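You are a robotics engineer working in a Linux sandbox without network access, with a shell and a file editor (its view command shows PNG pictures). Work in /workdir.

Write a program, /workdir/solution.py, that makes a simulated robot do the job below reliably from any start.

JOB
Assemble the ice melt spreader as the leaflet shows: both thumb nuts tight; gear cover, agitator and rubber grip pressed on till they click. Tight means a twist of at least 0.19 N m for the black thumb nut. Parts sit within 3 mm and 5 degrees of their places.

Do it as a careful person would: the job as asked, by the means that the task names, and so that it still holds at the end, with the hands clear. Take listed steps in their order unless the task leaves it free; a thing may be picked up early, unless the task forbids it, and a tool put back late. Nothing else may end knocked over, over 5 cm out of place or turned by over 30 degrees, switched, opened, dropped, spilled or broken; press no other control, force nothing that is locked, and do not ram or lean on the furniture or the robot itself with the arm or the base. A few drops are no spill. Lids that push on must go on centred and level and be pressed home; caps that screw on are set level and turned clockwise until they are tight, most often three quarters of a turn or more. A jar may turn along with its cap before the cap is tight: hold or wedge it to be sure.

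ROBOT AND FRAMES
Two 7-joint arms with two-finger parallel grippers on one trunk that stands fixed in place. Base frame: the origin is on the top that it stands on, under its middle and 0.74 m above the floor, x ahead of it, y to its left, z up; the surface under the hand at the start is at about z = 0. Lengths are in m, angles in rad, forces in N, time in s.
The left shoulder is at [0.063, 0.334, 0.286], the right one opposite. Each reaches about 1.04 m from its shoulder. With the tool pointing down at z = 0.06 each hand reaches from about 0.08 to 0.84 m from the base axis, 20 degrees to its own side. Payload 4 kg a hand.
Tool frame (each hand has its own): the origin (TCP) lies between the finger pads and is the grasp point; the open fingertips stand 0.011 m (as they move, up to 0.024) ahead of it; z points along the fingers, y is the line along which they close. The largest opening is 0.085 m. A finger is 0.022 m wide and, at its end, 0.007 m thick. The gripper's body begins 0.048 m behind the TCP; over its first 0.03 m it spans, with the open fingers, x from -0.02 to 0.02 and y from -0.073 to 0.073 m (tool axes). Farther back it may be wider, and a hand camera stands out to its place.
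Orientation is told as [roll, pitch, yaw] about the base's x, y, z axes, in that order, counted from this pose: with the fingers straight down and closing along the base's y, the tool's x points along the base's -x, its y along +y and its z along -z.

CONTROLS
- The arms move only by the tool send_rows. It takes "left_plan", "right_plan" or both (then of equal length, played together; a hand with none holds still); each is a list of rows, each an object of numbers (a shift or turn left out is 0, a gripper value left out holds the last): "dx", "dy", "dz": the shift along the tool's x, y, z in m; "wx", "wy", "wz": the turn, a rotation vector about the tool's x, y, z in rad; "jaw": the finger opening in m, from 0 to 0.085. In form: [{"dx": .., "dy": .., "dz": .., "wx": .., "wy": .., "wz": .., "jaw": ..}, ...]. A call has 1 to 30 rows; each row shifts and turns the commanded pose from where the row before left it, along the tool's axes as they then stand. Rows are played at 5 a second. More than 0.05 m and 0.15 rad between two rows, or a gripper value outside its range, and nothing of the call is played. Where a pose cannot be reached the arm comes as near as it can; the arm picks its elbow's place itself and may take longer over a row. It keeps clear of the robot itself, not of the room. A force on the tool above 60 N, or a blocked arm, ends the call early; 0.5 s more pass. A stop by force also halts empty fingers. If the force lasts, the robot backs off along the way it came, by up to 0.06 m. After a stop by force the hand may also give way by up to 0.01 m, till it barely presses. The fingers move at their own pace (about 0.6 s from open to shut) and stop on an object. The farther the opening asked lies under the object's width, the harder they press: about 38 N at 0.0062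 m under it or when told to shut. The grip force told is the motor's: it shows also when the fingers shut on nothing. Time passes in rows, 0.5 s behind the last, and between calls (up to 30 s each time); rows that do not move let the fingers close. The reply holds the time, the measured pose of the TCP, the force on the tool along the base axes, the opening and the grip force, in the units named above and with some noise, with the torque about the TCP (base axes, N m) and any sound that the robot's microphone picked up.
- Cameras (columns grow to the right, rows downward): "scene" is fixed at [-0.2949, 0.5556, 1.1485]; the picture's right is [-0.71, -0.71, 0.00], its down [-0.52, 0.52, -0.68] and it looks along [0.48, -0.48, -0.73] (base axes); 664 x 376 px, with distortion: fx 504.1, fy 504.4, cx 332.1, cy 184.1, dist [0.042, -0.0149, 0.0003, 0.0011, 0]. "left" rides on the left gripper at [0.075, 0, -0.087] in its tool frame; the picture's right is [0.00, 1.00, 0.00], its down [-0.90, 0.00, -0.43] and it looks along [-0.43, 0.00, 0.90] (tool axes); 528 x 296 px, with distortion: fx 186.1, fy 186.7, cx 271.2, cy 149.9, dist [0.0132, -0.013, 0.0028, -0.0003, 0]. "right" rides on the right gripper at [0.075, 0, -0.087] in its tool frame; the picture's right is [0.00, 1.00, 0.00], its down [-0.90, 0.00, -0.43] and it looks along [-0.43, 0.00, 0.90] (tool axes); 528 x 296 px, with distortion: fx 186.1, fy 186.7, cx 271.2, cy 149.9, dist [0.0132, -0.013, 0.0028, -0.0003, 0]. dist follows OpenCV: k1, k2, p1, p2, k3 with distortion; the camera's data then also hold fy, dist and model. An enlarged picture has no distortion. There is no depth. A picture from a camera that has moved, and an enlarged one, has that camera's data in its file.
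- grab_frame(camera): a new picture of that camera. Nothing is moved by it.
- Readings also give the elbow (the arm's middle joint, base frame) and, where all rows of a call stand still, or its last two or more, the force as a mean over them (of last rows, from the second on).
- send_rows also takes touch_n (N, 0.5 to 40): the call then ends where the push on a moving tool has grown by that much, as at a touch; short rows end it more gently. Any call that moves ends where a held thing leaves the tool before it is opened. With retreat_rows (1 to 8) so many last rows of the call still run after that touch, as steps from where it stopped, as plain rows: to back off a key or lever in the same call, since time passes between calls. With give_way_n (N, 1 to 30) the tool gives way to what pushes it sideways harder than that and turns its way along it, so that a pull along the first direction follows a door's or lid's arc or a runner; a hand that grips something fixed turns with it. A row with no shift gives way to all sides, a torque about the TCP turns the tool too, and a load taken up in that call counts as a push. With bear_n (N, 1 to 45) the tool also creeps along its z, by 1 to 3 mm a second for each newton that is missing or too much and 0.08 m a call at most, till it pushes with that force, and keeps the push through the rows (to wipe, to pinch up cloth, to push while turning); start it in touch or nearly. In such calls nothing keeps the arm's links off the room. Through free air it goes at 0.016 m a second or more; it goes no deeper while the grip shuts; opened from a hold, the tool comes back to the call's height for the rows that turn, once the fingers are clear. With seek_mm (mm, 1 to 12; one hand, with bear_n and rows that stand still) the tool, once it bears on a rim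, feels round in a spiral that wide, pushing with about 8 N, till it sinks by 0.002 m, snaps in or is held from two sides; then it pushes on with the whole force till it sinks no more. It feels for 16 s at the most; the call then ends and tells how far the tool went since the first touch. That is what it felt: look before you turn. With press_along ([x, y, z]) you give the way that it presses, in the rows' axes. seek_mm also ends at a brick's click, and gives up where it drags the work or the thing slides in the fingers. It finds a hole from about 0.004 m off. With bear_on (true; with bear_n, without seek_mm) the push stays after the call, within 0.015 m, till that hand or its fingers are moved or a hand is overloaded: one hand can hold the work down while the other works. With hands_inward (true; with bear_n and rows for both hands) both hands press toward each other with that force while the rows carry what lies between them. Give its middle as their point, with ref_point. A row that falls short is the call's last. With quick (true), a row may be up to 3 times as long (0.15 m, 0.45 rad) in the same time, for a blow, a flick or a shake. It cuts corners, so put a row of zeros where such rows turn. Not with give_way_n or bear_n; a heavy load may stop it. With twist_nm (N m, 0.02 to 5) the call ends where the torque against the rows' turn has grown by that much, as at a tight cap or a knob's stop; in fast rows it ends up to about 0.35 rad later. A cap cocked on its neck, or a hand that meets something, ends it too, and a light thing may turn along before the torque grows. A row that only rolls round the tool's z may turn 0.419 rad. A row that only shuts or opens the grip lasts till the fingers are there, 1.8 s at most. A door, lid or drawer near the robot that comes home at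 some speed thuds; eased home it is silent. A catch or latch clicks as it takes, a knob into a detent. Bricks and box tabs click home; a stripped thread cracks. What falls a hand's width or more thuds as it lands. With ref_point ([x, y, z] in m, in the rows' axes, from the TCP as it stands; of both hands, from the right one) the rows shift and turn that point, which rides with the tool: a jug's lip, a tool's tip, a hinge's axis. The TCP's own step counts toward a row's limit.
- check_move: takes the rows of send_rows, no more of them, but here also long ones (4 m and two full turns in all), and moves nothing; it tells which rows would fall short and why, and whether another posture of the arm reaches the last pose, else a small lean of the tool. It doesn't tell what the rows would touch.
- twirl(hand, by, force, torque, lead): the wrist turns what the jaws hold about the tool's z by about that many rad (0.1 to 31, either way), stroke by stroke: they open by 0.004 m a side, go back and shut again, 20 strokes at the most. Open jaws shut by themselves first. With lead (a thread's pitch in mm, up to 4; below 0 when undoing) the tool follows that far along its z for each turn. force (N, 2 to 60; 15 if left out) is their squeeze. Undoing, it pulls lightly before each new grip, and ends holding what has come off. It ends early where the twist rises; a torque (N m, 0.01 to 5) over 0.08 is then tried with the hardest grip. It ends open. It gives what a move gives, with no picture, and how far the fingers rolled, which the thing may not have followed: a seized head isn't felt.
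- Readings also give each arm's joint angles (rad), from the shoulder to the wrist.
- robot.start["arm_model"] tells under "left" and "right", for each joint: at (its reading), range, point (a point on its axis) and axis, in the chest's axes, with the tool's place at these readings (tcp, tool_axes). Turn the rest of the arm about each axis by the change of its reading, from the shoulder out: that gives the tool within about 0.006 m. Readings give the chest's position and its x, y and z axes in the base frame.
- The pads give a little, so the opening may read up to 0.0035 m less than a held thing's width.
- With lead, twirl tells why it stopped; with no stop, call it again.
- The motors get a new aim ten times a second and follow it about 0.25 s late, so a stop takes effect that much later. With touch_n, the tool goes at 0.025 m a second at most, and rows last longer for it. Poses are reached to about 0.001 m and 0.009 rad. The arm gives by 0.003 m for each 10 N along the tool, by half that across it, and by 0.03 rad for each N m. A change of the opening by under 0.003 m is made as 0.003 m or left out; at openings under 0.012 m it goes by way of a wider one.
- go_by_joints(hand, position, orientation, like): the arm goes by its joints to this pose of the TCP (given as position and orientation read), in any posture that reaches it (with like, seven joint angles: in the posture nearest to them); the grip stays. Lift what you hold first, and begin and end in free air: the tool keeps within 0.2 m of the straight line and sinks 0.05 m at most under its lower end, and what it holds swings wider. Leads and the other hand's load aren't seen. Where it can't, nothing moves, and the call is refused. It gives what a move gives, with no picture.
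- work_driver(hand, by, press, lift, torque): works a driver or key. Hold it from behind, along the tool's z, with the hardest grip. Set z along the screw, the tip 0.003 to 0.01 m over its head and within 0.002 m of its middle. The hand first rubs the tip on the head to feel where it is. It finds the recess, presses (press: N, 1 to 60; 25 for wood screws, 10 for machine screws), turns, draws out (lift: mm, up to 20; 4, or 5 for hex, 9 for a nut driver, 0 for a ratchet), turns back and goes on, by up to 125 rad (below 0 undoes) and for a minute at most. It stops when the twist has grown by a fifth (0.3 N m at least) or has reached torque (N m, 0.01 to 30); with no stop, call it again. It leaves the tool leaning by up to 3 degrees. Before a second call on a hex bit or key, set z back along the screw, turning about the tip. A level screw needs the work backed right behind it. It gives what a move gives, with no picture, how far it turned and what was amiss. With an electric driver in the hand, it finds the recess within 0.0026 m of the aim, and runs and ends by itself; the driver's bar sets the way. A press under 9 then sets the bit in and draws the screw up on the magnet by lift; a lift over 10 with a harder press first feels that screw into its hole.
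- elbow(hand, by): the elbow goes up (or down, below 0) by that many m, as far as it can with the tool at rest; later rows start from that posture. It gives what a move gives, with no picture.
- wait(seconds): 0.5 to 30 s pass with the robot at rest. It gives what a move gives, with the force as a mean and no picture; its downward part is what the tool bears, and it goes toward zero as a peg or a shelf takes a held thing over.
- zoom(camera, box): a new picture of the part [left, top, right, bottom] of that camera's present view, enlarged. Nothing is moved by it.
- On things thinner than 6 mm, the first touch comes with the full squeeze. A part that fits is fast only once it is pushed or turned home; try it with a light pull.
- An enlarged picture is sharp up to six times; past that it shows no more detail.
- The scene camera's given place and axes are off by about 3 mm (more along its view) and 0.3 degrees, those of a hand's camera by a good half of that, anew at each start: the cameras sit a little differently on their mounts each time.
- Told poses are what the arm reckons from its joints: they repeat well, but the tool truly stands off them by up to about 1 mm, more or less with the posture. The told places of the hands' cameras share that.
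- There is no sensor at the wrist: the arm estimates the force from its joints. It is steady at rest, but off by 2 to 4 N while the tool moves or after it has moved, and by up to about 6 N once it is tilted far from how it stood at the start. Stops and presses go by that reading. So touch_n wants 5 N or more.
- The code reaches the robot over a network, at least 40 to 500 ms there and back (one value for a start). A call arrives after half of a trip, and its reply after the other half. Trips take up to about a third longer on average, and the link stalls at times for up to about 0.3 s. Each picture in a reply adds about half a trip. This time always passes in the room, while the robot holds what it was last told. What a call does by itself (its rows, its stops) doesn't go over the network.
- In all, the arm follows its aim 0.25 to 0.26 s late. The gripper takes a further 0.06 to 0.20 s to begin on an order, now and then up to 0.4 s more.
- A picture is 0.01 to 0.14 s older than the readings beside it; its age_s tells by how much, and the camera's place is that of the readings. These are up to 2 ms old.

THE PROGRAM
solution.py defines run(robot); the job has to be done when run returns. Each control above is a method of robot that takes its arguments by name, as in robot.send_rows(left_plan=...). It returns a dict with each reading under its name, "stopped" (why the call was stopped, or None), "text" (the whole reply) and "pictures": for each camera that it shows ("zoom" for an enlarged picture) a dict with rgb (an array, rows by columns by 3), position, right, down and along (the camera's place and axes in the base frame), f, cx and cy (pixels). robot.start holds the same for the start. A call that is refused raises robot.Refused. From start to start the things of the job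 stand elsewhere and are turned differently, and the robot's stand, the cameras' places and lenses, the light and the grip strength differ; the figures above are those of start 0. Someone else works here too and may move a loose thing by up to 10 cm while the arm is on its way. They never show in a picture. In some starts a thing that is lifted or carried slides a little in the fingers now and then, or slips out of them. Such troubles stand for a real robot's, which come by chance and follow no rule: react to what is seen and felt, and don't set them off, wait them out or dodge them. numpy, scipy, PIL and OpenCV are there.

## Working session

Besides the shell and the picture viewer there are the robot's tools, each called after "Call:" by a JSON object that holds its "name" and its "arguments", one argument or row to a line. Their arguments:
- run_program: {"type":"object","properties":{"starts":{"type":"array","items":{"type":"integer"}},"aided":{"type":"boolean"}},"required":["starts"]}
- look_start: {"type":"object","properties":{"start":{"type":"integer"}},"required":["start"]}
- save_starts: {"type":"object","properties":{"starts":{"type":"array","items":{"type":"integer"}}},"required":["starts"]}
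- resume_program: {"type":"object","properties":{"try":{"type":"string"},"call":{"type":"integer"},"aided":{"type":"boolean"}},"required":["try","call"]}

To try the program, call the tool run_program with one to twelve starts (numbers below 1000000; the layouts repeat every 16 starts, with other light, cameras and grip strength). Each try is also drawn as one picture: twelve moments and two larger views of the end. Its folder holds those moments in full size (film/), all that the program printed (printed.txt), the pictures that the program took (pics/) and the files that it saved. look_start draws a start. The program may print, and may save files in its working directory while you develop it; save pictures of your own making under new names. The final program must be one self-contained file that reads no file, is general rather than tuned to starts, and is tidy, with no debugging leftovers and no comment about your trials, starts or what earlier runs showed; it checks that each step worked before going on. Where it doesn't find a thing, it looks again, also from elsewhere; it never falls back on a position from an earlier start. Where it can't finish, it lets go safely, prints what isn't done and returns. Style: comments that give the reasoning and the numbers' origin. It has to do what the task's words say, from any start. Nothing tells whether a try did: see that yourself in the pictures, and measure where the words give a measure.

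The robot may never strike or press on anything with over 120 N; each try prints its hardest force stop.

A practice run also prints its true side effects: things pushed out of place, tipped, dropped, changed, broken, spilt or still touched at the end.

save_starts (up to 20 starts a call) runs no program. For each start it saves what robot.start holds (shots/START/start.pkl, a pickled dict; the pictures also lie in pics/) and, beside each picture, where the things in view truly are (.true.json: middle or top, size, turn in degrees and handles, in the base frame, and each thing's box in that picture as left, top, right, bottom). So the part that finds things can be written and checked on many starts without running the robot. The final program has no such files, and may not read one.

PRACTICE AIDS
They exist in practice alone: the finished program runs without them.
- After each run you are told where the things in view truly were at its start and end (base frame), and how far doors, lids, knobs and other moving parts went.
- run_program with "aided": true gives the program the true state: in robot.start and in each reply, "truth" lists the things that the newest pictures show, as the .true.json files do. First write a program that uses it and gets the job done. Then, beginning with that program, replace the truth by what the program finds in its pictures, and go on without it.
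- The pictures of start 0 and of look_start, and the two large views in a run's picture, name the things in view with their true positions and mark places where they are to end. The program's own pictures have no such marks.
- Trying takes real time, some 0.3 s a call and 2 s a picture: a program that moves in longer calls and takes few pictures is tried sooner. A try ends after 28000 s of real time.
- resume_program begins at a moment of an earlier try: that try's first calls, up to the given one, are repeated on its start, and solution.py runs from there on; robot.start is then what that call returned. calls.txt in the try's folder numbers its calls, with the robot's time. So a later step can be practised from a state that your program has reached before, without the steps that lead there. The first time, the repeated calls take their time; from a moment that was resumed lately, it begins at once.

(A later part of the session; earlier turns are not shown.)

```bash
cd /workdir && cat src/a_geom.py src/b_parts.py
```

```text
import collections
import contextlib
import functools
import itertools
import operator

import cv2
import numpy as np
from scipy.sparse.csgraph import dijkstra
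from scipy.spatial.distance import cdist
from scipy.spatial.transform import Rotation

MM = 0.001
DEG = np.pi / 180
UP = np.array([0.0, 0.0, 1.0])
FIRST = operator.itemgetter(0)


# ---------------------------------------------------------------- poses
# A pose is a 4 x 4 matrix; lengths are in metres unless they are marked MM.

def pose(rotation=None, position=(0, 0, 0)):
    T = np.eye(4)
    if rotation is not None:
        T[:3, :3] = rotation
    T[:3, 3] = position
    return T


def shift(x=0.0, y=0.0, z=0.0):
    return pose(None, (x, y, z))


def turn(x=0.0, y=0.0, z=0.0):
    """The pose that turns by this rotation vector."""
    return pose(cv2.Rodrigues(np.array([x, y, z], float))[0])


def inv(T):
    return pose(T[:3, :3].T, -T[:3, :3].T @ T[:3, 3])


def apply(T, points):
    return np.asarray(points, float) @ T[:3, :3].T + T[:3, 3]


def rotvec(T):
    return Rotation.from_matrix(T[:3, :3]).as_rotvec()


def norm(v):
    return float(np.linalg.norm(v))


def unit(v):
    return v / (np.linalg.norm(v, axis=-1, keepdims=True) + 1e-12)


def wrap(angle, period=2 * np.pi):
    return (angle + period / 2) % period - period / 2


def heading(T):
    """The direction of a pose's x axis, seen from above."""
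    return float(np.arctan2(T[1, 0], T[0, 0]))


def lean(T):
    """The angle between a pose's z axis and the vertical."""
    return float(np.arccos(np.clip(T[2, 2], -1, 1)))


def upright(x, y, yaw=0.0, z=0.0):
    return shift(x, y, z) @ turn(z=yaw)


def nudge(T, twist, frame):
    """T, shifted along and turned about the axes of frame (three shifts, three turns)."""
    return frame @ shift(*twist[:3]) @ turn(*twist[3:]) @ inv(frame) @ T


def raised(T, height):
    return shift(z=height) @ T


def spun(T, angle, centre):
    """T, turned about the vertical through centre."""
    return nudge(T, (0, 0, 0, 0, 0, angle), shift(*centre))


def between(A, B, share):
    """The pose that lies this share of the way from A to B."""
    T = A @ turn(*(share * rotvec(inv(A) @ B)))
    T[:3, 3] = A[:3, 3] + share * (B[:3, 3] - A[:3, 3])
    return T


# ---------------------------------------------------------------- shapes

class Shape:
    """A rigid thing made of tubes along its z axis and of boxes, given in millimetres.

    The solids tell what the thing hides and what it fills; the edges are what is looked for
    in pictures."""

    def __init__(self, spacing=2.0):
        self.spacing = spacing
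        self.tubes = np.zeros((0, 6))       # x, y, z0, z1, outer radius, inner radius
        self.boxes = np.zeros((0, 2, 3))    # lower and upper corner
        self.points = np.zeros((0, 3))
        self.tangents = np.zeros((0, 3))
        self.rounds = []                    # round walls, whose outline depends on the viewpoint
        self.tags = []  # DEV

    def _edge(self, points, tangents):
        self.points = np.vstack([self.points, points * MM])
        self.tangents = np.vstack([self.tangents, unit(tangents)])

    def _along(self, length):
        count = max(2, int(length / self.spacing))
        return (np.arange(count) + 0.5) / count

    def line(self, a, b):
        a, b = np.array(a, float), np.array(b, float)
        share = self._along(norm(b - a))[:, None]
        self._edge(a + share * (b - a), np.tile(b - a, (len(share), 1)))
        self.tags += [('line', tuple(a), tuple(b))] * len(share)  # DEV
        return self

    def loop(self, x0, x1, y0, y1, z, trim=0.0):
        """A level rectangle of edges that leaves out its rounded corners."""
        for y in (y0, y1):
            self.line((x0 + trim, y, z), (x1 - trim, y, z))
        for x in (x0, x1):
            self.line((x, y0 + trim, z), (x, y1 - trim, z))
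        return self

    def ring(self, r, z, at=(0, 0)):
        a = 2 * np.pi * self._along(max(2 * np.pi * r, 20 * self.spacing))
        c, s = np.cos(a), np.sin(a)
        self._edge(np.c_[at[0] + r * c, at[1] + r * s, z + 0 * a], np.c_[-s, c, 0 * a])
        self.tags += [('ring', r, z, at)] * len(a)  # DEV
        return self

    def tube(self, r, z0, z1, at=(0, 0), hole=0.0, top=None, wall=True):
        """A cylinder or, with another radius at the top, a cone; a cone is filled with slices."""
        top = r if top is None else top
        levels = np.linspace(0, 1, 2 + int(abs(top - r) / 3))
        for lo, hi in zip(levels, levels[1:]):
            outer = r + (top - r) * (lo if top > r else hi)
            inner = hole and hole + outer - r
            row = [*at, z0 + lo * (z1 - z0), z0 + hi * (z1 - z0), outer, inner]
            self.tubes = np.vstack([self.tubes, np.array(row) * MM])
        if wall:
            self.rounds.append((np.array(at) * MM, z0 * MM, z1 * MM, r * MM, top * MM, self._along(z1 - z0)))
        return self

    def box(self, x0, x1, y0, y1, z0, z1):
        corners = np.sort([[x0, y0, z0], [x1, y1, z1]], axis=0) * MM
        self.boxes = np.concatenate([self.boxes, corners[None]])
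        return self

    def edges(self, eye):
        """Edge points and their directions for a viewer at eye, all in the shape's own frame."""
        points, tangents = [self.points], [self.tangents]
        self.last_tags = list(self.tags)  # DEV
        for at, z0, z1, r0, r1, share in self.rounds:
            d = eye[:2] - at
            reach = r0 + (r1 - r0) * (eye[2] - z0) / (z1 - z0)
            if abs(reach) > 0.95 * norm(d):
                continue
            for side in (-1, 1):
                a = np.arctan2(d[1], d[0]) + side * np.arccos(reach / norm(d))
                out = np.array([np.cos(a), np.sin(a)])
                lo, hi = np.r_[at + r0 * out, z0], np.r_[at + r1 * out, z1]
                points.append(lo + share[:, None] * (hi - lo))
                tangents.append(np.tile(unit(hi - lo), (len(share), 1)))
                self.last_tags += [('wall', round(r0 / MM, 2), round(z0 / MM, 1), round(z1 / MM, 1), tuple(np.round(at / MM, 1)))] * len(share)  # DEV
        return np.vstack(points), np.vstack(tangents)

    def hides(self, points, eye, grow=-0.4 * MM):
        """Which lines of sight from points to eye pass through the solids, grown by so much."""
        p, d = points[:, None, :], (eye - points)[:, None, :] + 1e-12
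        hidden = np.zeros(len(points), bool)
        if len(self.boxes):
            a, b = (self.boxes[:, 0] - grow - p) / d, (self.boxes[:, 1] + grow - p) / d
            enter, leave = np.minimum(a, b).max(2), np.maximum(a, b).min(2)
            hidden |= (np.maximum(enter, 0) < np.minimum(leave, 1)).any(1)
        if len(self.tubes):
            x, y, z0, z1, outer, inner = self.tubes.T
            a, b = (z0 - grow - p[..., 2]) / d[..., 2], (z1 + grow - p[..., 2]) / d[..., 2]
            enter, leave = np.maximum(np.minimum(a, b), 0), np.minimum(np.maximum(a, b), 1)
            px, py, dx, dy = p[..., 0] - x, p[..., 1] - y, d[..., 0], d[..., 1]

            def radius(t):
                return np.hypot(px + t * dx, py + t * dy)

            nearest = np.clip(-(px * dx + py * dy) / (dx * dx + dy * dy), enter, leave)
            farthest = np.maximum(radius(enter), radius(leave))
            hidden |= ((enter < leave) & (radius(nearest) < outer + grow)
                       & ((farthest > inner - grow) | (inner == 0))).any(1)
        return hidden

    def distance(self, points):
        """How far points lie from the solids (zero inside them)."""
        p = points[:, None, :]
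        best = np.full(len(points), np.inf)
        if len(self.boxes):
            out = np.maximum(np.maximum(self.boxes[:, 0] - p, p - self.boxes[:, 1]), 0)
            best = np.sqrt((out * out).sum(2).min(1))
        if len(self.tubes):
            x, y, z0, z1, outer, inner = self.tubes.T
            r = np.hypot(p[..., 0] - x, p[..., 1] - y)
            across = np.maximum(np.maximum(r - outer, inner - r), 0)
            along = np.maximum(np.maximum(z0 - p[..., 2], p[..., 2] - z1), 0)
            best = np.minimum(best, np.hypot(across, along).min(1))
        return best

    def outline(self):
        """Some points spread over the shape's outside."""
        corners = [list(itertools.product(*box.T)) for box in self.boxes]
        a = np.arange(12) * np.pi / 6
        rims = [np.c_[x + r * np.cos(a), y + r * np.sin(a), z + 0 * a]
                for x, y, z0, z1, r, _ in self.tubes for z in np.linspace(z0, z1, 2 + int((z1 - z0) / 0.02))]
        points = np.vstack(corners + rims)
        return points[np.unique(np.round(points / (8 * MM)), axis=0, return_index=True)[1]]


class Group:
    """Several shapes that are treated as one, each at its pose, which may also flatten it."""

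    def __init__(self, members):
        self.members = [(shape, T, np.linalg.inv(T)) for shape, T in members]

    def edges(self, eye):
        found = [(shape.edges(apply(back, eye)), T) for shape, T, back in self.members]
        return np.vstack([apply(T, p) for (p, _), T in found]), np.vstack([t @ T[:3, :3].T for (_, t), T in found])

    def hides(self, points, eye, grow=-0.4 * MM):
        hidden = np.zeros(len(points), bool)
        for shape, _, back in self.members:
            hidden[~hidden] = shape.hides(apply(back, points[~hidden]), apply(back, eye), grow)
        return hidden

    def distance(self, points):
        return np.min([shape.distance(apply(back, points)) for shape, _, back in self.members], axis=0)

    def outline(self):
        return np.vstack([apply(T, shape.outline()) for shape, T, _ in self.members])


# ---------------------------------------------------------------- the parts
# Sizes in millimetres, measured on the parts. The body's origin is on the table under the spindle's
# bushing; its x axis points to the crank. A part that stands has its origin at its foot.

POSTS = [(-52, -40), (-52, 40), (52, -40), (52, 40)]
STUDS = [(-52, -40), (52, 40)]
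GRIP_POST = (-104, 0)


def body_shape():
    s = Shape(2.5).box(-63, 71, -49, 49, 1, 21).box(-123, -63, -18, 18, 1, 21)
    for at in POSTS:
        s.tube(5.8, 50, 110, at).tube(6.5, 21, 50, at, wall=False).ring(5.8, 110, at)
        if at in STUDS:
            s.tube(4, 110, 121, at).ring(4, 120.8, at).ring(3.1, 122, at)
        else:
            s.tube(3.8, 110, 116.5, at).ring(3.8, 116.4, at)
    s.tube(8.8, 30, 109, GRIP_POST).ring(7, 111.3, GRIP_POST)
    # The gearbox's walls and the fork, each with a notch for the crank's axle.
    for y in (-1, 1):
        s.box(-26, 40, 27 * y, 31 * y, 21, 56).box(35.5, 40, 4.5 * y, 31 * y, 21, 56)
        s.box(65.3, 70.4, 4.5 * y, 10 * y, 21, 56).loop(65.3, 70.4, 4.6 * y, 10 * y, 56)
        s.line((35.4, 7 * y, 55.8), (35.4, 26 * y, 55.8)).line((39.8, 7 * y, 55.8), (39.8, 30 * y, 55.8))
        s.line((-22, 27 * y, 55.8), (35, 27 * y, 55.8)).line((-26, 31 * y, 55.4), (39, 31 * y, 55.4))
    s.box(-26, -22.5, -31, 31, 21, 56).box(35.5, 40, -5, 5, 21, 46).box(65.3, 70.4, -5, 5, 21, 46)
    s.line((-22.5, -26, 55.8), (-22.5, 26, 55.8)).line((-26.2, -30, 55.8), (-26.2, 30, 55.8))
    return s.tube(7.8, 21, 35, hole=4.6, wall=False).ring(7.8, 35).ring(5.3, 35)


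def spindle_shape(teeth=True):
    s = Shape(2.0).tube(3.95, 19, 114).tube(3.95, 0, 10).tube(10, 10, 19, wall=False).ring(3.9, 19.2)
    s.tube(3.95, 114, 117, top=2.8, wall=False).ring(4, 114).ring(2.8, 117)
    s.spacing = 0.8
    for a in np.arange(12) * np.pi / 6 if teeth else []:
        corners = apply(turn(z=a), [(9.9, -1.6, 19), (12.6, -0.75, 19), (12.6, 0.75, 19), (9.9, 1.6, 19)])
        for start, end in zip(corners, corners[1:]):
            s.line(start, end)
    return s


def crank_shape():
    """z runs along the axle from the gear's outer face, x along the arm to the knob."""
    s = Shape(1.5).tube(19, 0, 5.5, wall=False).tube(4, 5.5, 62)
    s.tube(6.9, 14, 19).ring(6.9, 14).ring(6.9, 19).tube(6.9, 26, 47).ring(6.7, 26).ring(6.7, 46.8)
    s.box(-5.5, 41, -5.4, 5.4, 62, 66).line((-5.5, -4, 63), (-5.5, 4, 63))
    for y, z in itertools.product((-5.3, 5.3), (62.4, 65.6)):
        s.line((-4, y, z), (28, y, z))
    return s.tube(7.6, 69, 88, (36, 0)).tube(7.6, 88, 91, (36, 0), top=5.6).ring(5.6, 91, (36, 0))


def cover_shape():
    """Its origin lies under the boss; the slot for the crank's axle is on +x."""
    s = Shape(2.0).box(-29, 43.4, -34, 34, 24, 26).loop(-29, 43.4, -34, 34, 25.8, 2).loop(-29, 43.4, -34, 34, 0, 2)
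    s.box(-29, -27, -34, 34, 0, 26).box(41.4, 43.4, -34, 34, 0, 26)
    s.box(-29, 43.4, 32, 34, 0, 26).box(-29, 43.4, -34, -32, 0, 26)
    for x, y in itertools.product((-28.8, 43.2), (-33.8, 33.8)):
        s.line((x, y, 1), (x, y, 25))
    return s.tube(10.9, 26, 36, hole=4.5).ring(10.8, 35.8).ring(4.8, 35.8)


def spinner_shape():
    s = Shape(2.0).tube(44, 0, 2.5, wall=False).ring(44, 2.3)
    s.tube(10, 2.5, 22, hole=4.3).ring(9.9, 21.8).ring(4.3, 22)
    s.box(-43.5, 43.5, -1, 1, 2, 10.5).box(-1, 1, -43.5, 43.5, 2, 10.5)
    for a, b in itertools.product((-1, 1), (-1, 1)):
        s.line((12 * a, b, 10.5), (43 * a, b, 10.5)).line((b, 12 * a, 10.5), (b, 43 * a, 10.5))
    return s


def deck_shape():
    s = Shape(2.5).box(-62, 62, -50, 50, 0, 4).loop(-62, 62, -50, 50, 3.8, 8)
    s.tube(28.5, 4, 17, hole=26).ring(28.6, 16.8).ring(26, 16.8).ring(4.8, 4.2)
    for at in POSTS:
        s.ring(4.55, 4.2, at)
    return s


def nut_shape():
    return Shape(1.0).tube(12.4, 0, 15, hole=4).ring(12.4, 14.8).ring(4.3, 15).ring(12.1, 0)


def flow_disc_shape():
    s = Shape(1.5).tube(25, 0, 3, wall=False).ring(25.1, 2.8).ring(4.85, 3, (0, 17)).ring(4.85, 3, (0, -17))
    return s.tube(8.3, 3, 19, hole=4.3).ring(8.3, 18.8).ring(4.5, 19)


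def agitator_shape():
    s = Shape(1.0).tube(8.4, 0, 18).ring(8.1, 17.7).ring(8.4, 0.3).box(-22, 22, -1.5, 1.5, 0.5, 7.2)
    for a, y, z in itertools.product((-1, 1), (-1.5, 1.5), (0.8, 7.1)):
        s.line((10 * a, y, z), (21.5 * a, y, z))
    return s


def grip_shape():
    """Its origin is the middle of the open end."""
    s = Shape(2.0).tube(14.7, 0, 86.2, hole=10).tube(14.3, 86.2, 89.5, top=11.6)
    return s.ring(14.4, 0).ring(10, 0).ring(14.3, 86.2).ring(11.6, 89.4)


def hopper_shape():
    s = Shape(3.0).tube(32, 0, 14, hole=29.3).tube(32, 14, 54.5, hole=29.3, top=62).tube(62, 54.5, 80, hole=59)
    return s.ring(61.9, 79.9).ring(58.9, 80).ring(58.6, 58.2).ring(53.8, 58).ring(32.1, 0).ring(29.4, 0)


def sieve_shape():
    s = Shape(3.0).tube(58, 0, 3, hole=53, wall=False).tube(8, 4, 24).ring(7.8, 23.8)
    for r in (58.1, 52.7, 42.9, 40.9, 31.9, 30, 20.8):
        s.ring(r, 3.6)
    for a, side in itertools.product(np.arange(12) * np.pi / 6, (-1, 1)):
        s.line(*apply(turn(z=a), [(22, side, 3.6), (52, side, 3.6)]))
    return s


def holder_shape():
    s = Shape(2.0).box(-28, 28, -28, 28, 0, 15).loop(-27.8, 27.8, -27.8, 27.8, 14.8, 2).loop(-28, 28, -28, 28, 0, 2)
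    for x, y in itertools.product((-27.8, 27.8), repeat=2):
        s.line((x, y, 1), (x, y, 14))
    return s


def rest_shape():
    """The crank's axle lies along x in the notches of the two uprights."""
    s = Shape(2.0).box(-27, 27, -26, 26, 0, 4).loop(-27, 27, -26, 26, 4, 1)
    for x, y in itertools.product((-9, 21.3), (-1, 1)):
        s.box(x - 2.3, x + 2.3, 5 * y, 16 * y, 4, 54).box(x - 2.3, x + 2.3, 0, 5 * y, 4, 46)
        s.loop(x - 2.3, x + 2.3, 5.5 * y, 16 * y, 54).line((x - 2.3, 16 * y, 6), (x - 2.3, 16 * y, 53))
        s.line((x + 2.3, 16 * y, 6), (x + 2.3, 16 * y, 53))
    return s


def leaflet_shape():
    """The leaflet's board leans back along +x; it is filled with steps that stay just behind its face."""
    s = Shape(12.0).line((-95, -210, 3), (-95, 210, 3)).line((48, -210, 264), (48, 210, 264))
    for x in np.arange(-92, 50, 10):
        s.box(x, 97, -208, 208, 0, (x + 95) * 1.8)
    return s.line((-95, -210, 3), (48, -210, 264)).line((-95, 210, 3), (48, 210, 264))


def trunk_shape():
    """The robot's middle post, in the base frame: a foot, a plate and a pole that leans backward."""
    s = Shape().tube(54, 0, 60).box(-110, 55, -26, 26, 60, 112)
    for z in range(100, 900, 50):
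        s.tube(28, z, z + 50, (-20 - 0.25 * (z - 75), 0))
    return s
```

```bash
cd /workdir && cat src/c_vision.py src/d_arm.py
```

```text
# ---------------------------------------------------------------- fitting shapes to pictures

EDGE_FLOOR = 0.008      # tone step per pixel that the cameras' grain alone does not reach
SURE = 0.5              # share of its edges that a shape must show to count as seen; chance gives up to 0.4


class Camera:
    """A pinhole camera (x right, y down, z ahead) with the shapes that ride in front of it."""

    def __init__(self, T, f, centre, size, screens=()):
        self.pose, self.f, self.screens = T, float(f), list(screens)
        self.centre, self.size = np.array(centre, float), np.array(size)

    @property
    def eye(self):
        return self.pose[:3, 3]

    def project(self, points):
        local = (points - self.eye) @ self.pose[:3, :3]
        return self.centre + self.f * local[..., :2] / np.maximum(local[..., 2:], 1e-3)

    def pixel(self, point):
        """The width of a pixel at this point."""
        return max((point - self.eye) @ self.pose[:3, 2], 0.02) / self.f

    def on_level(self, pixels, z):
        """Where the rays through pixels meet the level z."""
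        rays = (np.atleast_2d(pixels) - self.centre) / self.f
        rays = np.c_[rays, np.ones(len(rays))] @ self.pose[:3, :3].T
        return self.eye + rays * (z - self.eye[2]) / np.minimum(rays[:, 2:], -1e-3)

    def inside(self, pixels, border=3):
        return ((pixels >= border) & (pixels <= self.size - 1 - border)).all(-1)

    def clear(self, points, others=()):
        """Which points lie in the picture with neither the robot nor other things before them."""
        seen = self.inside(self.project(points))
        for shape, T in [*self.screens, *others]:
            back = inv(T)
            seen[seen] = ~shape.hides(apply(back, points[seen]), apply(back, self.eye), 0.7 * MM)
        return seen

    def edges(self, shape, T, others=()):
        """The shape's visible edge points (own frame), their pixels and their normals in the picture."""
        eye = apply(inv(T), self.eye)
        points, tangents = shape.edges(eye)
        world = apply(T, points)
        pixels = self.project(world)
        run = self.project(apply(T, points + 0.1 * MM * tangents)) - pixels
        # An edge that runs along the line of sight has no direction in the picture.
        seen = np.linalg.norm(run, axis=1) > 0.25 * 0.1 * MM / self.pixel(T[:3, 3])
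        seen &= self.clear(world, others)
        seen[seen] = ~shape.hides(points[seen], eye)
        self.last_tags = [t for t, s in zip(getattr(shape, 'last_tags', []), seen) if s]  # DEV
        run = unit(run[seen])
        return points[seen], pixels[seen], np.c_[-run[:, 1], run[:, 0]]


class View(Camera):
    """One picture without distortion, taken from the pose T or else from where the robot tells."""

    def __init__(self, picture, T=None, screens=()):
        if T is None:
            axes = np.array([picture['right'], picture['down'], picture['along']], float).T
            T = pose(Rotation.from_matrix(axes).as_matrix(), picture['position'])
        self.rgb = np.ascontiguousarray(picture['rgb'])
        # cx and cy count from a pixel's corner, OpenCV from its middle.
        cx, cy, f = picture['cx'] - 0.5, picture['cy'] - 0.5, picture['f']
        super().__init__(T, f, (cx, cy), self.rgb.shape[1::-1], screens)
        if 'dist' in picture:
            own, plain = (np.array([[f, 0, cx], [0, fy, cy], [0, 0, 1.0]]) for fy in (picture.get('fy', f), f))
            maps = cv2.initUndistortRectifyMap(own, np.array(picture['dist'], float), None, plain,
                                               self.rgb.shape[1::-1], cv2.CV_32FC1)
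            self.rgb = cv2.remap(self.rgb, *maps, cv2.INTER_LINEAR, borderMode=cv2.BORDER_REPLICATE)
        # The square root gives edges on black parts a fair weight beside those on bright ones.
        self.tone = cv2.GaussianBlur(np.sqrt(self.rgb.astype(np.float32) / 255), (0, 0), 0.8)
        self._slopes = {}

    def slopes(self, blur):
        """For eight directions, how much each pixel looks like an edge (0 to 1), spread by blur pixels."""
        blur = round(2 ** (round(2 * np.log2(max(blur, 0.7))) / 2), 2)
        if blur not in self._slopes:
            gx, gy = (cv2.Sobel(self.tone, -1, *order, scale=1 / 8) for order in ((1, 0), (0, 1)))
            maps = []
            for a in np.arange(8) * np.pi / 8:
                across = np.linalg.norm(gx * np.cos(a) + gy * np.sin(a), axis=2)
                lengthwise = np.linalg.norm(gy * np.cos(a) - gx * np.sin(a), axis=2)
                strength = np.maximum(across - 1.5 * lengthwise, 0).astype(np.float32)
                strength = strength / (strength + 2 * EDGE_FLOOR)
                maps.append(np.pad(cv2.GaussianBlur(strength, (0, 0), blur)[1:-1, 1:-1], 1))
            self._slopes[blur] = np.array(maps)
        return self._slopes[blur]

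    def nearest_edges(self, pixels, normals, reach):
        """Along each normal: the offset in pixels of the likeliest edge within reach, and its strength."""
        steps = np.arange(-np.ceil(2 * reach) - 2, np.ceil(2 * reach) + 3) / 2
        profile = 0
        for side in (-1.5, 0, 1.5):
            at = (pixels + side * normals[:, ::-1] * (1, -1))[:, None] + steps[:, None] * normals[:, None]
            profile = profile + cv2.remap(self.tone, at.astype(np.float32), None, cv2.INTER_LINEAR,
                                          borderMode=cv2.BORDER_REPLICATE) / 3
        slope = np.linalg.norm(profile[:, 2:] - profile[:, :-2], axis=2)
        before, here, after = slope[:, :-2], slope[:, 1:-1], slope[:, 2:]
        steps = steps[2:-2]
        merit = (here >= before) * (here > after) * here / (here + 3 * EDGE_FLOOR)
        merit = merit * np.exp(-(steps / reach) ** 2)
        best = np.arange(len(pixels)), merit.argmax(1)
        bend = np.minimum(before[best] - 2 * here[best] + after[best], -1e-6)
        offset = steps[best[1]] + np.clip(0.25 * (before[best] - after[best]) / bend, -0.25, 0.25)
        return offset, here[best] * (merit[best] > 0)


def twist_rows(view, world, normals, frame):
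    """How far each point moves along its normal in the picture for a small twist about frame."""
    local = (world - view.eye) @ view.pose[:3, :3]
    pull = np.c_[normals, -(normals * local[:, :2]).sum(1) / local[:, 2]] * view.f / local[:, 2:]
    pull = pull @ view.pose[:3, :3].T
    return np.c_[pull @ frame[:3, :3], np.cross(world - frame[:3, 3], pull) @ frame[:3, :3]]


def matches(view, shape, T, reach, others=()):
    """Edge points (base frame), normals, offsets to the edges found and weights, within reach metres."""
    points, pixels, normals = view.edges(shape, T, others)
    if len(points) == 0:
        return points, normals, np.zeros(0), np.zeros(0)
    reach = max(reach / view.pixel(T[:3, 3]), 1.5)
    offset, strength = view.nearest_edges(pixels, normals, reach)
    weight = (strength > EDGE_FLOOR) * strength / (strength + 3 * EDGE_FLOOR) / (1 + (2.5 * offset / reach) ** 2)
    return apply(T, points), normals, offset, weight


def trust(view, weight, T, reach):
    """Weights for a fit. Neighbouring edge points share their errors (bevels, shading), so a whole
    picture counts as some 25 measurements of 0.2 mm each, and as less while the match is rough."""
    return weight * 25 / (weight.sum() + 25) * (view.pixel(T[:3, 3]) / max(0.2 * MM, reach / 8)) ** 2


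def refine(views, shape, T, freedom, frame=None, others=(), reach=2 * MM):
    """The pose near T at which the shape's edges lie on those in the views.

    freedom tells how far the thing may be off in each of the six ways of frame (by default the
    base axes, set at the thing); 0 locks a way."""
    frame = shift(*T[:3, 3]) if frame is None else frame
    freedom = np.array(freedom, float)
    twist, start = np.zeros(6), T
    for step in np.geomspace(reach, min(reach, 0.6 * MM), 6).tolist() + [min(reach, 0.6 * MM)] * 2:
        lhs, rhs = np.eye(6), -twist
        for view in views:
            world, normals, offset, weight = matches(view, shape, T, step, others)
            rows = twist_rows(view, world, normals, frame) * freedom
            weight = trust(view, weight, T, step)
            lhs = lhs + rows.T @ (rows * weight[:, None])
            rhs = rhs + rows.T @ (offset * weight)
        twist = twist + np.linalg.solve(lhs, rhs)
        T = nudge(start, twist * freedom, frame)
    return T


def support(views, shape, T, others=()):
    """The share of the shape's visible edge points that have an edge right on them, and their number."""
    good = total = 0
    for view in views:
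        _, _, offset, weight = matches(view, shape, T, 1.0 * MM, others)
        good += np.sum((weight > 0) & (np.abs(offset) < max(1.0, 0.5 * MM / view.pixel(T[:3, 3]))))
        total += len(offset)
    return good / max(total, 1), total


def sweep(views, shape, guesses, shifts, step, others=(), keep=3):
    """The best few poses, with their scores, among all guesses tried with all shifts (spaced by step)."""
    found = []
    for T in guesses:
        score, count = np.zeros(len(shifts)), 0
        for view in views:
            points, _, normals = view.edges(shape, T, others)
            few = slice(None, None, 1 + len(points) // 250)
            points, normals = apply(T, points[few]), normals[few]
            way = np.round(np.arctan2(normals[:, 1], normals[:, 0]) / (np.pi / 8)).astype(int) % 8
            pixels = np.round(view.project(points[None] + shifts[:, None])).astype(int)
            pixels = np.clip(pixels, 0, view.size - 1)
            score += view.slopes(0.5 * step / view.pixel(T[:3, 3]))[way, pixels[..., 1], pixels[..., 0]].sum(1)
            count += len(points)
        found.append((score.max() / (count + 20), shift(*shifts[score.argmax()]) @ T))
    return sorted(found, key=FIRST, reverse=True)[:keep]


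def best_fit(views, shape, guesses, freedom, frame, others, reach=2 * MM):
    """The best of the guesses once refined, as (share of edges seen, pose). frame gives a pose's pivot."""
    found = []
    for guess in guesses:
        T = refine(views, shape, guess, freedom, frame(guess), others, reach)
        share, count = support(views, shape, T, others)
        found.append((share * count / (count + 5), T))
    return max(found, key=FIRST)


def locate(views, shape, T, freedom, frame, radius, spins=(0.0,), others=()):
    """The best fit within radius of T, turned by about one of the spins."""
    step = max(radius / 8, 1.5 * MM)
    found = sweep(views, shape, [spun(T, angle, frame(T)[:3, 3]) for angle in spins], grid(radius, step), step, others, 2)
    return best_fit(views, shape, [T] + [guess for _, guess in found], freedom, frame, others, max(step, 2 * MM))


def grid(radius, step, axes=np.eye(3)[:2]):
    """Shifts along the axes, spaced by step, within radius."""
    ticks = np.arange(-int(radius / step), int(radius / step) + 1) * step
    shifts = np.array(list(itertools.product(ticks, repeat=len(axes)))) @ np.array(axes)
    return shifts[np.linalg.norm(shifts, axis=1) <= radius * 1.001]


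# ---------------------------------------------------------------- the robot's own geometry

DOWN = pose(np.diag([-1.0, 1.0, -1.0]))     # the tool's axes at orientation [0, 0, 0]
WIDE = 0.085


def fingertip(jaw):
    """How far the fingertips stand ahead of the TCP: they swing on links of 57.5 mm."""
    return (np.sqrt(57.5 ** 2 - (min(jaw, WIDE) / MM / 2 - 5.5) ** 2) - 33.0) * MM


def finger_screen(jaw):
    """What the hand hides from its own camera."""
    half, tip = jaw / MM / 2, fingertip(jaw) / MM
    s = Shape().box(-20, 20, -75, 75, -100, -45)
    for side in (-1, 1):
        s.box(-11, 11, side * half, side * (half + 8), tip - 38, tip)
        s.box(-12, 12, side * half, side * (half + 13), tip - 38, tip - 18)
        s.box(-15, 15, side * (half + 1), side * (half + 30), tip - 60, tip - 36)
        s.box(-20, 20, side * min(half, 8), side * 70, -60, tip - 44)
    return s


def pad_shape(jaw):
    """The crisp edges of the two finger pads, by which a hand's camera finds its own mounting."""
    half, tip = jaw / MM / 2, fingertip(jaw) / MM
    s = Shape(1.0)
    for side in (-1, 1):
        s.line((-8, side * (half + 0.1), tip), (8, side * (half + 0.1), tip))
        s.line((-10.85, side * half, tip - 4), (-10.85, side * half, tip - 22))
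        for out in (1.6, 6.65):
            s.line((11, side * (half + out), tip - 5), (11, side * (half + out), tip - 36))
        for back in (3.7, 37.5):
            s.line((11, side * (half + 2.3), tip - back), (11, side * (half + 6.3), tip - back))
    return s


@functools.lru_cache(maxsize=None)
def hand_balls(jaw):
    """Balls (x, y, z, radius in the tool frame) that fill the gripper with its cameras."""
    half, tip = jaw / MM / 2, fingertip(jaw) / MM
    balls = [(0, 0, z, 40) for z in (-112, -135, -160)]
    balls += [(0, y, z, 19) for y in (-26, 0, 26) for z in (-66, -88)]
    balls += [(-42, y, z, 16) for y in (-9, 9) for z in (-90, -108)]
    balls += [(83, y, -96, 20) for y in (-8, 8)] + [(55, 0, -112, 14)]
    balls += [(68, y, -147, 17) for y in (-32, -11, 11, 32)]
    for side in (-1, 1):
        balls += [(x, side * (half + 4), tip - back, 4) for x in (-7, 0, 7) for back in (4, 11, 18, 26)]
        knuckle, crook = np.array([half + 24, tip - 50]), np.array([56 + half / 5, -62 - half / 2])
        chain = [(half + 9, tip - 34), (half + 14, tip - 43)]
        chain += [knuckle + share * (crook - knuckle) for share in (0, 0.33, 0.67, 1)]
        balls += [(x, side * y, z, 9) for x in (-6, 6) for y, z in chain]
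        balls += [(x, side * (half + 8), tip - 47, 7) for x in (-13, 13)]
    return np.array(balls) * MM


class Kinematics:
    """One arm's joints, from the model in the robot's first reply."""

    def __init__(self, model, chest):
        self.limits = np.array(model['range'], float)
        self.points = apply(chest, model['point'])
        self.axes = unit(np.array(model['axis'], float)) @ chest[:3, :3].T
        axes = Rotation.from_matrix(np.array(model['tool_axes'], float).T).as_matrix()
        self.tool = chest @ pose(axes, model['tcp'])
        # Turning every joint back by its reading gives the arm at zero: straight up.
        self.tool, self.points, self.axes = self.forward(-np.array(model['at'], float))
        self.shoulder = np.r_[self.points[0, :2], self.points[1, 2]]
        self.upper, self.fore = np.diff(self.points[1::2, 2])
        self.hand = self.tool[2, 3] - self.points[5, 2]
        self.signs = np.sign(self.axes[:, 1] + self.axes[:, 2])

    def forward(self, q):
        """The tool's pose, and a point and the direction of each joint's axis."""
        R, t = np.eye(3), np.zeros(3)
        points, axes = np.empty((7, 3)), np.empty((7, 3))
        for i in range(7):
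            points[i], axes[i] = R @ self.points[i] + t, R @ self.axes[i]
            R = R @ cv2.Rodrigues(self.axes[i] * q[i])[0]
            t = points[i] - R @ self.points[i]
        return pose(R, t) @ self.tool, points, axes

    def solve(self, T, margin=0.1):
        """The elbow-up posture (joint 3 at zero) that puts the tool at T, or None."""
        wrist = T[:3, 3] - self.hand * T[:3, 2] - self.shoulder
        span = norm(wrist)
        bend = (span ** 2 - self.upper ** 2 - self.fore ** 2) / (2 * self.upper * self.fore)
        if not -0.9 < bend < 0.985:
            return None
        bend = np.arccos(bend)
        azimuth = np.arctan2(wrist[1], wrist[0])
        rise = np.arccos(wrist[2] / span) - np.arctan2(self.fore * np.sin(bend), self.upper + self.fore * np.cos(bend))
        rest = (inv(turn(z=azimuth) @ turn(y=rise + bend)) @ T @ inv(self.tool))[:3, :3]
        roll, flex = np.arctan2(rest[1, 2], rest[0, 2]), np.arccos(np.clip(rest[2, 2], -1, 1))
        q = np.array([azimuth, rise, 0, bend, roll, flex, np.arctan2(rest[2, 1], -rest[2, 0])]) * self.signs
        # The links are set off sideways by a few millimetres, which Newton steps take up.
        for _ in range(3):
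            now, points, axes = self.forward(q)
            error = np.r_[T[:3, 3] - now[:3, 3], cv2.Rodrigues(T[:3, :3] @ now[:3, :3].T)[0].ravel()]
            J = np.c_[np.cross(axes, now[:3, 3] - points), axes].T * [1, 1, 0, 1, 1, 1, 1]
            q = q + np.linalg.solve(J.T @ J + 1e-5 * np.eye(7), J.T @ error)
        q = wrap(q)
        # The elbow's bend does not depend on where the robot puts the elbow, so it needs less margin.
        margin = margin * np.array([1, 1, 1, 0.3, 1, 1, 1])
        within = np.all((q > self.limits[:, 0] + margin) & (q < self.limits[:, 1] - margin))
        # A wrist that is nearly straight would have to spin to follow small moves.
        return q if within and abs(q[5]) > 0.3 and norm(error) < 0.005 else None

    def link_balls(self, q):
        """The tool's pose, and balls that fill the upper arm, the forearm and the wrist."""
        tool, points, _ = self.forward(q)
        flange = apply(tool, (0, 0, -0.17))
        links = ((points[1], points[3], 9, 0.055), (points[3], points[5], 7, 0.05), (points[5], flange, 4, 0.045))
        return tool, np.vstack([np.c_[np.linspace(a, b, count), np.full(count, r)] for a, b, count, r in links])
```

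```bash
cd /workdir && cat src/e_motion.py
```

```text
# ---------------------------------------------------------------- moving

class Trouble(Exception):
    """A step did not go as it should; it is tried again from what is then seen."""


class Askew(Trouble):
    """The part sits so badly in the fingers that it has to be put down and taken anew."""


class Thing:
    """Something in the room, with its pose once that is known."""

    def __init__(self, name, shape, margin=2 * MM):
        self.name, self.shape, self.margin = name, shape, margin
        self.pose = None
        self.set_shape(shape)

    def set_shape(self, shape):
        self.shape, self.outline = shape, shape.outline()
        self.middle = (self.outline.min(0) + self.outline.max(0)) / 2
        self.radius = np.linalg.norm(self.outline - self.middle, axis=1).max() + 5 * MM

    def centre(self, T=None):
        return apply(self.pose if T is None else T, self.middle)


class Room:
    """All that the hands must keep off."""

    def __init__(self):
        self.things = []
        self.wall = None        # a pose on the table's far edge whose x axis points into the wall

    def clearance(self, balls, skip=()):
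        """The least free space around these balls, less each obstacle's margin; 0.05 m at most."""
        centres, radii = balls[:, :3], balls[:, 3]
        # Only the fingertips have any business near the table.
        least = min(0.05, np.min(centres[:, 2] - radii - 0.2 * (radii - 4 * MM)))
        if self.wall is not None:
            # A shelf juts out from the wall to 0.11 m before the table's edge, from 0.55 m up.
            # The wall's direction is taken from the leaflet, which stands askew by up to 5 degrees;
            # the 2 cm of free air on all long ways cover part of that doubt.
            local = apply(inv(self.wall), centres)
            ahead = -local[:, 0] - np.maximum(0.08 * np.abs(local[:, 1]) - 0.02, 0)
            shelf = np.hypot(np.maximum(ahead - 0.115, 0), np.maximum(0.54 - centres[:, 2], 0))
            least = min(least, np.min(np.minimum(ahead + 0.01, shelf) - radii))
        for thing in self.things:
            if thing.pose is None or thing in skip:
                continue
            near = np.linalg.norm(centres - thing.centre(), axis=1) - radii - thing.radius - thing.margin < least
            if near.any():
                gaps = thing.shape.distance(apply(inv(thing.pose), centres[near])) - radii[near]
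                least = min(least, gaps.min() - thing.margin)
        return least


def gap(a, b):
    """The least distance between two sets of balls."""
    return float(np.min(cdist(a[:, :3], b[:, :3]) - a[:, 3:] - b[:, 3]))


class Hand:
    """One arm with its gripper and camera."""

    def __init__(self, robot, name, room):
        self.robot, self.name, self.room, self.other = robot, name, room, None
        start = robot.start
        chest = pose(np.array(start['chest axes'], float).T, start['chest position'])
        self.arm = Kinematics(start['arm_model'][name], chest)
        column = Thing(name + ' column', Shape().tube(47, 0, 335), 6 * MM)
        column.pose = shift(*self.arm.shoulder[:2])
        self.column = column
        self.shoulder = np.r_[self.arm.shoulder, 0.06][None]       # a ball that stays even when the arm leans away
        room.things.append(column)
        self.lens = View(start['pictures'][name])
        self.held, self.hold = None, None   # the part in the fingers, and its pose in the tool frame
        self.grasp, self.first_hold = None, None    # the hold as it was planned, and as it first came out
        self.clicked, self.calibrated = False, False
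        self.note(start)
        self.aim, self.jaw, self.settled = self.tool, WIDE, True
        self.mount = inv(self.tool) @ self.lens.pose        # the camera's pose in the tool frame

    # -- readings

    def note(self, reply):
        self.reply = reply
        angles = Rotation.from_euler('xyz', reply[self.name + '_orientation'])
        self.tool = pose(angles.as_matrix(), reply[self.name + '_position']) @ DOWN
        self.q = np.array(reply[self.name + '_joint angles'], float)
        self.width = reply[self.name + '_width']
        self.force, self.twist = np.array(reply[self.name + '_ft_force'], float), reply[self.name + '_torque'][2]
        if self.held:
            self.held.pose = self.tool @ self.hold

    def call(self, control, **arguments):
        try:
            reply = getattr(self.robot, control)(**arguments)
        except self.robot.Refused as refusal:
            raise Trouble(f'the {self.name} arm refused {control}: {refusal}') from None
        # A snap is told once, in whichever reply comes next; a picture's reply has no readings.
        self.clicked |= 'snap' in reply.get('heard', '')
        if control not in ('grab_frame', 'zoom'):
            self.note(reply)
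            self.other.note(reply)
            self.settled = False
        trace(self, control, arguments, reply)  # DEV
        # The jaws are told to go well under a part's width, and only the part keeps them from it.
        if self.held and self.width < self.jaw + 1.2 * MM:
            part, self.held, self.aim = self.held, None, self.tool
            part.lose(part.lying(part.pose))
            raise Trouble(f'the {part.name} has slipped out')
        return reply

    def settle(self):
        """The arm creeps on by some 0.5 mm after a call has returned."""
        if not self.settled:
            self.call('wait', seconds=0.5)
        self.settled = True

    # -- looking

    def screens(self, tool, jaw, load=None):
        """What hides the room from the hand's camera: the fingers and a load (shape, pose in the tool)."""
        return [(finger_screen(jaw), tool)] + ([(load[0], tool @ load[1])] if load else [])

    def held_shape(self):
        return self.held.squeezed(self.hold[1, :3], self.width)

    def load(self):
        return (self.held_shape(), self.hold) if self.held else None

    def camera(self, tool, jaw, load=None):
        """The camera as it would be with the tool there."""
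        return Camera(tool @ self.mount, self.lens.f, self.lens.centre, self.lens.size,
                      self.screens(tool, jaw, load))

    def look(self, points=None, border=0.0):
        """A new picture: the whole view, or enlarged to hold these points with a border around."""
        self.settle()
        if points is None:
            picture = self.call('grab_frame', camera=self.name)['pictures'][self.name]
        else:
            box = zoom_box(self.camera(self.tool, self.width), points, border)
            picture = self.call('zoom', camera=self.name, box=box)['pictures']['zoom']
        # The camera's told place stands about 1 mm off the tool's, so it is reckoned from the tool.
        view = View(picture, self.tool @ self.mount, self.screens(self.tool, self.width))
        keep(view, picture)  # DEV
        return view

    def calibrate(self):
        """Finds how the camera truly sits on the hand, from the fingers that it sees."""
        pads = pad_shape(self.width)
        views = [self.look(apply(self.tool, (0, side * (self.width / 2 + 3 * MM), -0.008)), 0.018) for side in (-1, 1)]
        for view in views:
            view.screens = []
        eye = views[0].pose
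        guess = sweep(views, pads, [self.tool], grid(8 * MM, 0.7 * MM, np.eye(3)), 0.7 * MM)[0][1]
        T = refine(views, pads, guess, (2 * MM,) * 3 + (0.004,) * 3, eye, reach=1 * MM)
        note('pads', support(views, pads, T)[0], T, self.tool, views, pads, ())  # DEV
        if support(views, pads, T)[0] > 0.8:
            self.mount, self.calibrated = inv(T) @ eye, True

    # -- checking moves beforehand

    def balls(self, q, jaw):
        """The tool's pose and the balls of the arm; the first three lie at its own column."""
        tool, links = self.arm.link_balls(q)
        hand = hand_balls(round(jaw, 3))
        return tool, np.vstack([links, np.c_[apply(tool, hand[:, :3]), hand[:, 3]]])

    def clearance(self, q, jaw, skip=(), load=None, avoid=None):
        """The least free space around the arm, and around a load (thing, pose in the tool), in posture q."""
        tool, balls = self.balls(q, jaw)
        skip = [*skip, self.held]
        least = min(self.room.clearance(balls[9:], skip), self.room.clearance(balls[:9], skip + [self.column]),
                    gap(balls[16:], balls[:7]))
        if load:
            points = apply(tool @ load[1], load[0].outline)
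            points = np.c_[points, np.full(len(points), 4 * MM)]
            least = min(least, self.room.clearance(points, skip + [load[0]]), gap(points, balls[:9]))
            balls = np.vstack([balls, points])
        if avoid is not None:
            least = min(least, gap(balls, avoid) - 0.02)
        return least

    def line_clearance(self, poses, jaw, skip=()):
        """The least free space along straight moves through poses; negative if the arm can't follow."""
        least, last = 1.0, None
        for A, B in zip(poses, poses[1:]):
            count = 2 + int(norm(B[:3, 3] - A[:3, 3]) / 0.025)
            for share in np.linspace(0, 1, count)[(0 if last is None else 1):]:
                # The margin leaves room for the elbow, which wanders a little in straight moves.
                q = self.arm.solve(between(A, B, share), 0.15)
                if q is None or (last is not None and np.abs(q - last).max() > 1.0):
                    return -1.0
                least, last = min(least, self.clearance(q, jaw, skip, avoid=self.other.shoulder)), q
                if least < 0:
                    return least
        return least

    # -- moves

    def move(self, goal, step=0.03, jaw=None, still=0, **options):
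        """Goes straight to goal, in rows of at most step, and stands still for some rows more."""
        start = self.aim
        count = max(1, int(np.ceil(max(norm(goal[:3, 3] - start[:3, 3]) / step, norm(rotvec(inv(start) @ goal)) / 0.1))))
        poses = [between(start, goal, i / count) for i in range(count + 1)]
        rows = [dict(zip(('dx', 'dy', 'dz', 'wx', 'wy', 'wz'), np.r_[D[:3, 3], rotvec(D)].tolist()))
                for D in (inv(A) @ B for A, B in zip(poses, poses[1:]))] + [{'dz': 0.0}] * still
        if jaw is not None:
            rows[0]['jaw'] = self.jaw = float(jaw)
        for first in range(0, len(rows), 30):
            reply = self.call('send_rows', **{self.name + '_plan': rows[first:first + 30]}, **options)
            if reply['stopped']:
                break
        # Rows count from the commanded pose; a stop or a press sets that to where the tool is.
        self.aim = self.tool if reply['stopped'] or 'bear_n' in options else goal
        self.settled = still >= 3 and not reply['stopped']
        return reply

    def reach(self, goal, step=5 * MM, point=(0, 0, 0), within=1.5 * MM):
        """Goes straight to goal through free air, and corrects until this point of the tool is there."""
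        for attempt in range(4):
            if self.move(goal, step, still=3, touch_n=8)['stopped']:
                raise Trouble(f'the {self.name} hand met something: {self.reply["stopped"]}')
            miss = apply(self.tool, point) - apply(goal, point)
            twist = rotvec(self.tool @ inv(goal))
            if norm(miss) > 12 * MM or norm(twist) > 0.1:
                self.aim = self.tool
                raise Trouble(f'the {self.name} arm fell short')
            if norm(miss[:2]) < within and abs(miss[2]) < 1.5 * MM and norm(twist) < 0.012:
                break
            # The arm lands on a grid of about 1 mm and 0.01 rad, so a full correction overshoots.
            if attempt < 3:
                self.aim = pose(turn(*twist * (norm(twist) > 0.009))[:3, :3] @ goal[:3, :3], goal[:3, 3] + 0.7 * miss)

    def jaws(self, opening):
        self.jaw = float(np.clip(opening, 0, WIDE))
        return self.call('send_rows', **{self.name + '_plan': [{'jaw': self.jaw}, {'dz': 0.0}, {'dz': 0.0}]})

    def follow(self, path):
        """Goes by the joints through these postures."""
        for end in path:
            start = self.q
            # Short legs leave the robot no choice of its own about the way between.
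            count = 1 + int(np.abs((end - start) * (1, 1, 1, 0.8, 0.6, 0.6, 0.25)).max() / 0.9)
            for q in np.linspace(start, end, count + 1)[1:]:
                self.aim = self.arm.forward(q)[0]
                angles = Rotation.from_matrix((self.aim @ DOWN)[:3, :3]).as_euler('xyz')
                reply = self.call('go_by_joints', hand=self.name, position=self.aim[:3, 3].tolist(),
                                  orientation=angles.tolist(), like=q.tolist())
                if reply['stopped'] or norm(self.tool[:3, 3] - self.aim[:3, 3]) > 0.01:
                    self.aim = self.tool
                    raise Trouble(f'the {self.name} arm was stopped on its way: {reply["stopped"]}')

    def rests(self):
        """Postures with the hand high, all round: from leaning right back to hanging 0.4 m out, and
        stretched upward, which gets an arm past the shelf where its shoulder stands close to the wall."""
        bends = ((-0.85, 1.7, 1.85), (-0.35, 2.1, 1.39), (-0.05, 1.95, 1.24), (0.3, 1.55, 1.29), (-0.55, 0.6, 0.4))
        return [np.array([azimuth, rise, 0, bend, 0, flex, 0]) * self.arm.signs
                for azimuth in np.arange(-165, 166, 15) * DEG for rise, bend, flex in bends]

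    def route(self, goal, other):
        """The shortest chain of postures to goal through free air, with the other arm in posture other."""
        avoid = self.other.balls(other, self.other.width)[1]

        @functools.lru_cache(None)
        def room(q):
            return self.clearance(np.array(q), self.width, load=self.held and (self.held, self.hold), avoid=avoid)

        ends = [(self.arm.forward(q)[0], room(tuple(q))) for q in (self.q, goal)]

        def roomy(q):
            """2 cm of free air; less only close to an end of the way that has less itself."""
            tool = self.arm.forward(q)[0][:3, 3]
            return room(tuple(q)) >= min([0.02] + [left - 2 * MM + 0.15 * norm(tool - T[:3, 3]) for T, left in ends])

        def free(a, b):
            count = 2 + int(np.abs((b - a) * (0.8, 0.8, 0.5, 0.6, 0.3, 0.3, 0.12)).max() / 0.02)
            return all(roomy(a + (b - a) * i / count) for i in sorted(range(1, count), key=lambda i: -(i & -i)))

        if norm(goal - self.q) < 0.02 or free(self.q, goal):
            return [goal]
        above = [self.arm.solve(shift(z=z) @ T) for T, _ in ends for z in (0.05, 0.11, 0.2)]
        nodes = np.array([self.q, goal] + [q for q in above + self.rests() if q is not None and roomy(q)])
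        lengths = 0.3 + np.linalg.norm((nodes[:, None] - nodes) * (1, 1, 1, 1, 0.5, 0.5, 0.15), axis=2)
        lengths[0, 1], good = np.inf, set()
        # Legs are checked only once the shortest chain uses them.
        for _ in range(500):
            before = dijkstra(lengths, indices=0, return_predecessors=True)[1]
            if before[1] < 0:
                break
            chain = [1]
            while chain[0] != 0:
                chain.insert(0, before[chain[0]])
            for leg in zip(chain, chain[1:]):
                if leg not in good and not free(*nodes[list(leg)]):
                    lengths[leg] = lengths[leg[::-1]] = np.inf
                    break
                good.add(leg)
            else:
                return list(nodes[chain[1:]])
        return None

    def retreats(self, postures):
        """Where this arm may wait while the other one takes these postures, the best place first."""
        wanted = np.vstack([self.other.balls(q, WIDE)[1][::2] for q in postures])

        def room(q):
            """The shoulder cannot get out of the way, so the free space counts only farther out."""
            balls = self.balls(q, self.width)[1]
            return min(gap(balls[3:], wanted), 0.06 + 3 * gap(balls[1:3], wanted))

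        # Each arm keeps to its own side, where it is seldom in the way.
        spots = [(min(room(q), 0.16) - 0.1 * abs(q[1] + 0.85) - 0.03 * abs(q[0]) - 0.1 * (abs(q[3]) < 1), q)
                 for q in self.rests() if room(q) > 0.05 and self.clearance(q, self.width) > 0.02]
        # Neighbours tend to fail alike, so only places that differ are kept.
        chosen = []
        for _, q in sorted(spots, key=FIRST, reverse=True):
            chosen += [q] * all(norm(q - kept) > 0.7 for kept in chosen)
        return [self.q] * (room(self.q) > 0.09) + chosen[:8]

    def travel(self, T, later=()):
        """Goes to the pose T through free air; the other arm makes way for it and for later poses."""
        wanted = [self.arm.solve(pose) for pose in (T, *later)]
        if wanted[0] is None:
            raise Trouble(f'the {self.name} arm cannot reach its goal')
        for drawn_in in (False, True):
            for spot in self.other.retreats([q for q in wanted if q is not None]):
                mine = self.route(wanted[0], spot)
                theirs = [] if spot is self.other.q or mine is None else self.other.route(spot, self.q)
                if mine is not None and theirs is not None:
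                    self.other.follow(theirs)
                    return self.follow(mine)
            # The arms may block each other; then this one draws in first.
            paths = (self.route(spot, self.other.q) for spot in self.retreats([self.other.q]) if spot is not self.q)
            self.follow([] if drawn_in else next(filter(None, paths), []))
        stuck(self, wanted)  # DEV
        raise Trouble(f'the {self.name} arm finds no free way')


def strain(hand, q):
    """A cost for postures near the ends of the joints' ranges, or with the arm stretched or folded."""
    free = np.minimum(q - hand.arm.limits[:, 0], hand.arm.limits[:, 1] - q)
    return float(6 * np.sum(np.maximum(0.6 - free, 0) ** 2) + 0.5 * (abs(q[3]) - 1.7) ** 2)


def zoom_box(camera, points, border):
    """The part of the camera's view that holds these points; beyond six times it gains no detail."""
    pixels = camera.project(np.atleast_2d(points))
    low, high = np.clip(pixels.min(0), 0, camera.size), np.clip(pixels.max(0), 0, camera.size)
    span = high - low + 2 * border / camera.pixel(np.mean(np.atleast_2d(points), axis=0))
    half = camera.size / 2 * np.clip((span / camera.size).max(), 1 / 6, 0.98)
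    middle = np.clip((low + high) / 2, half, camera.size - half)
    return np.r_[middle - half, middle + half].tolist()
```

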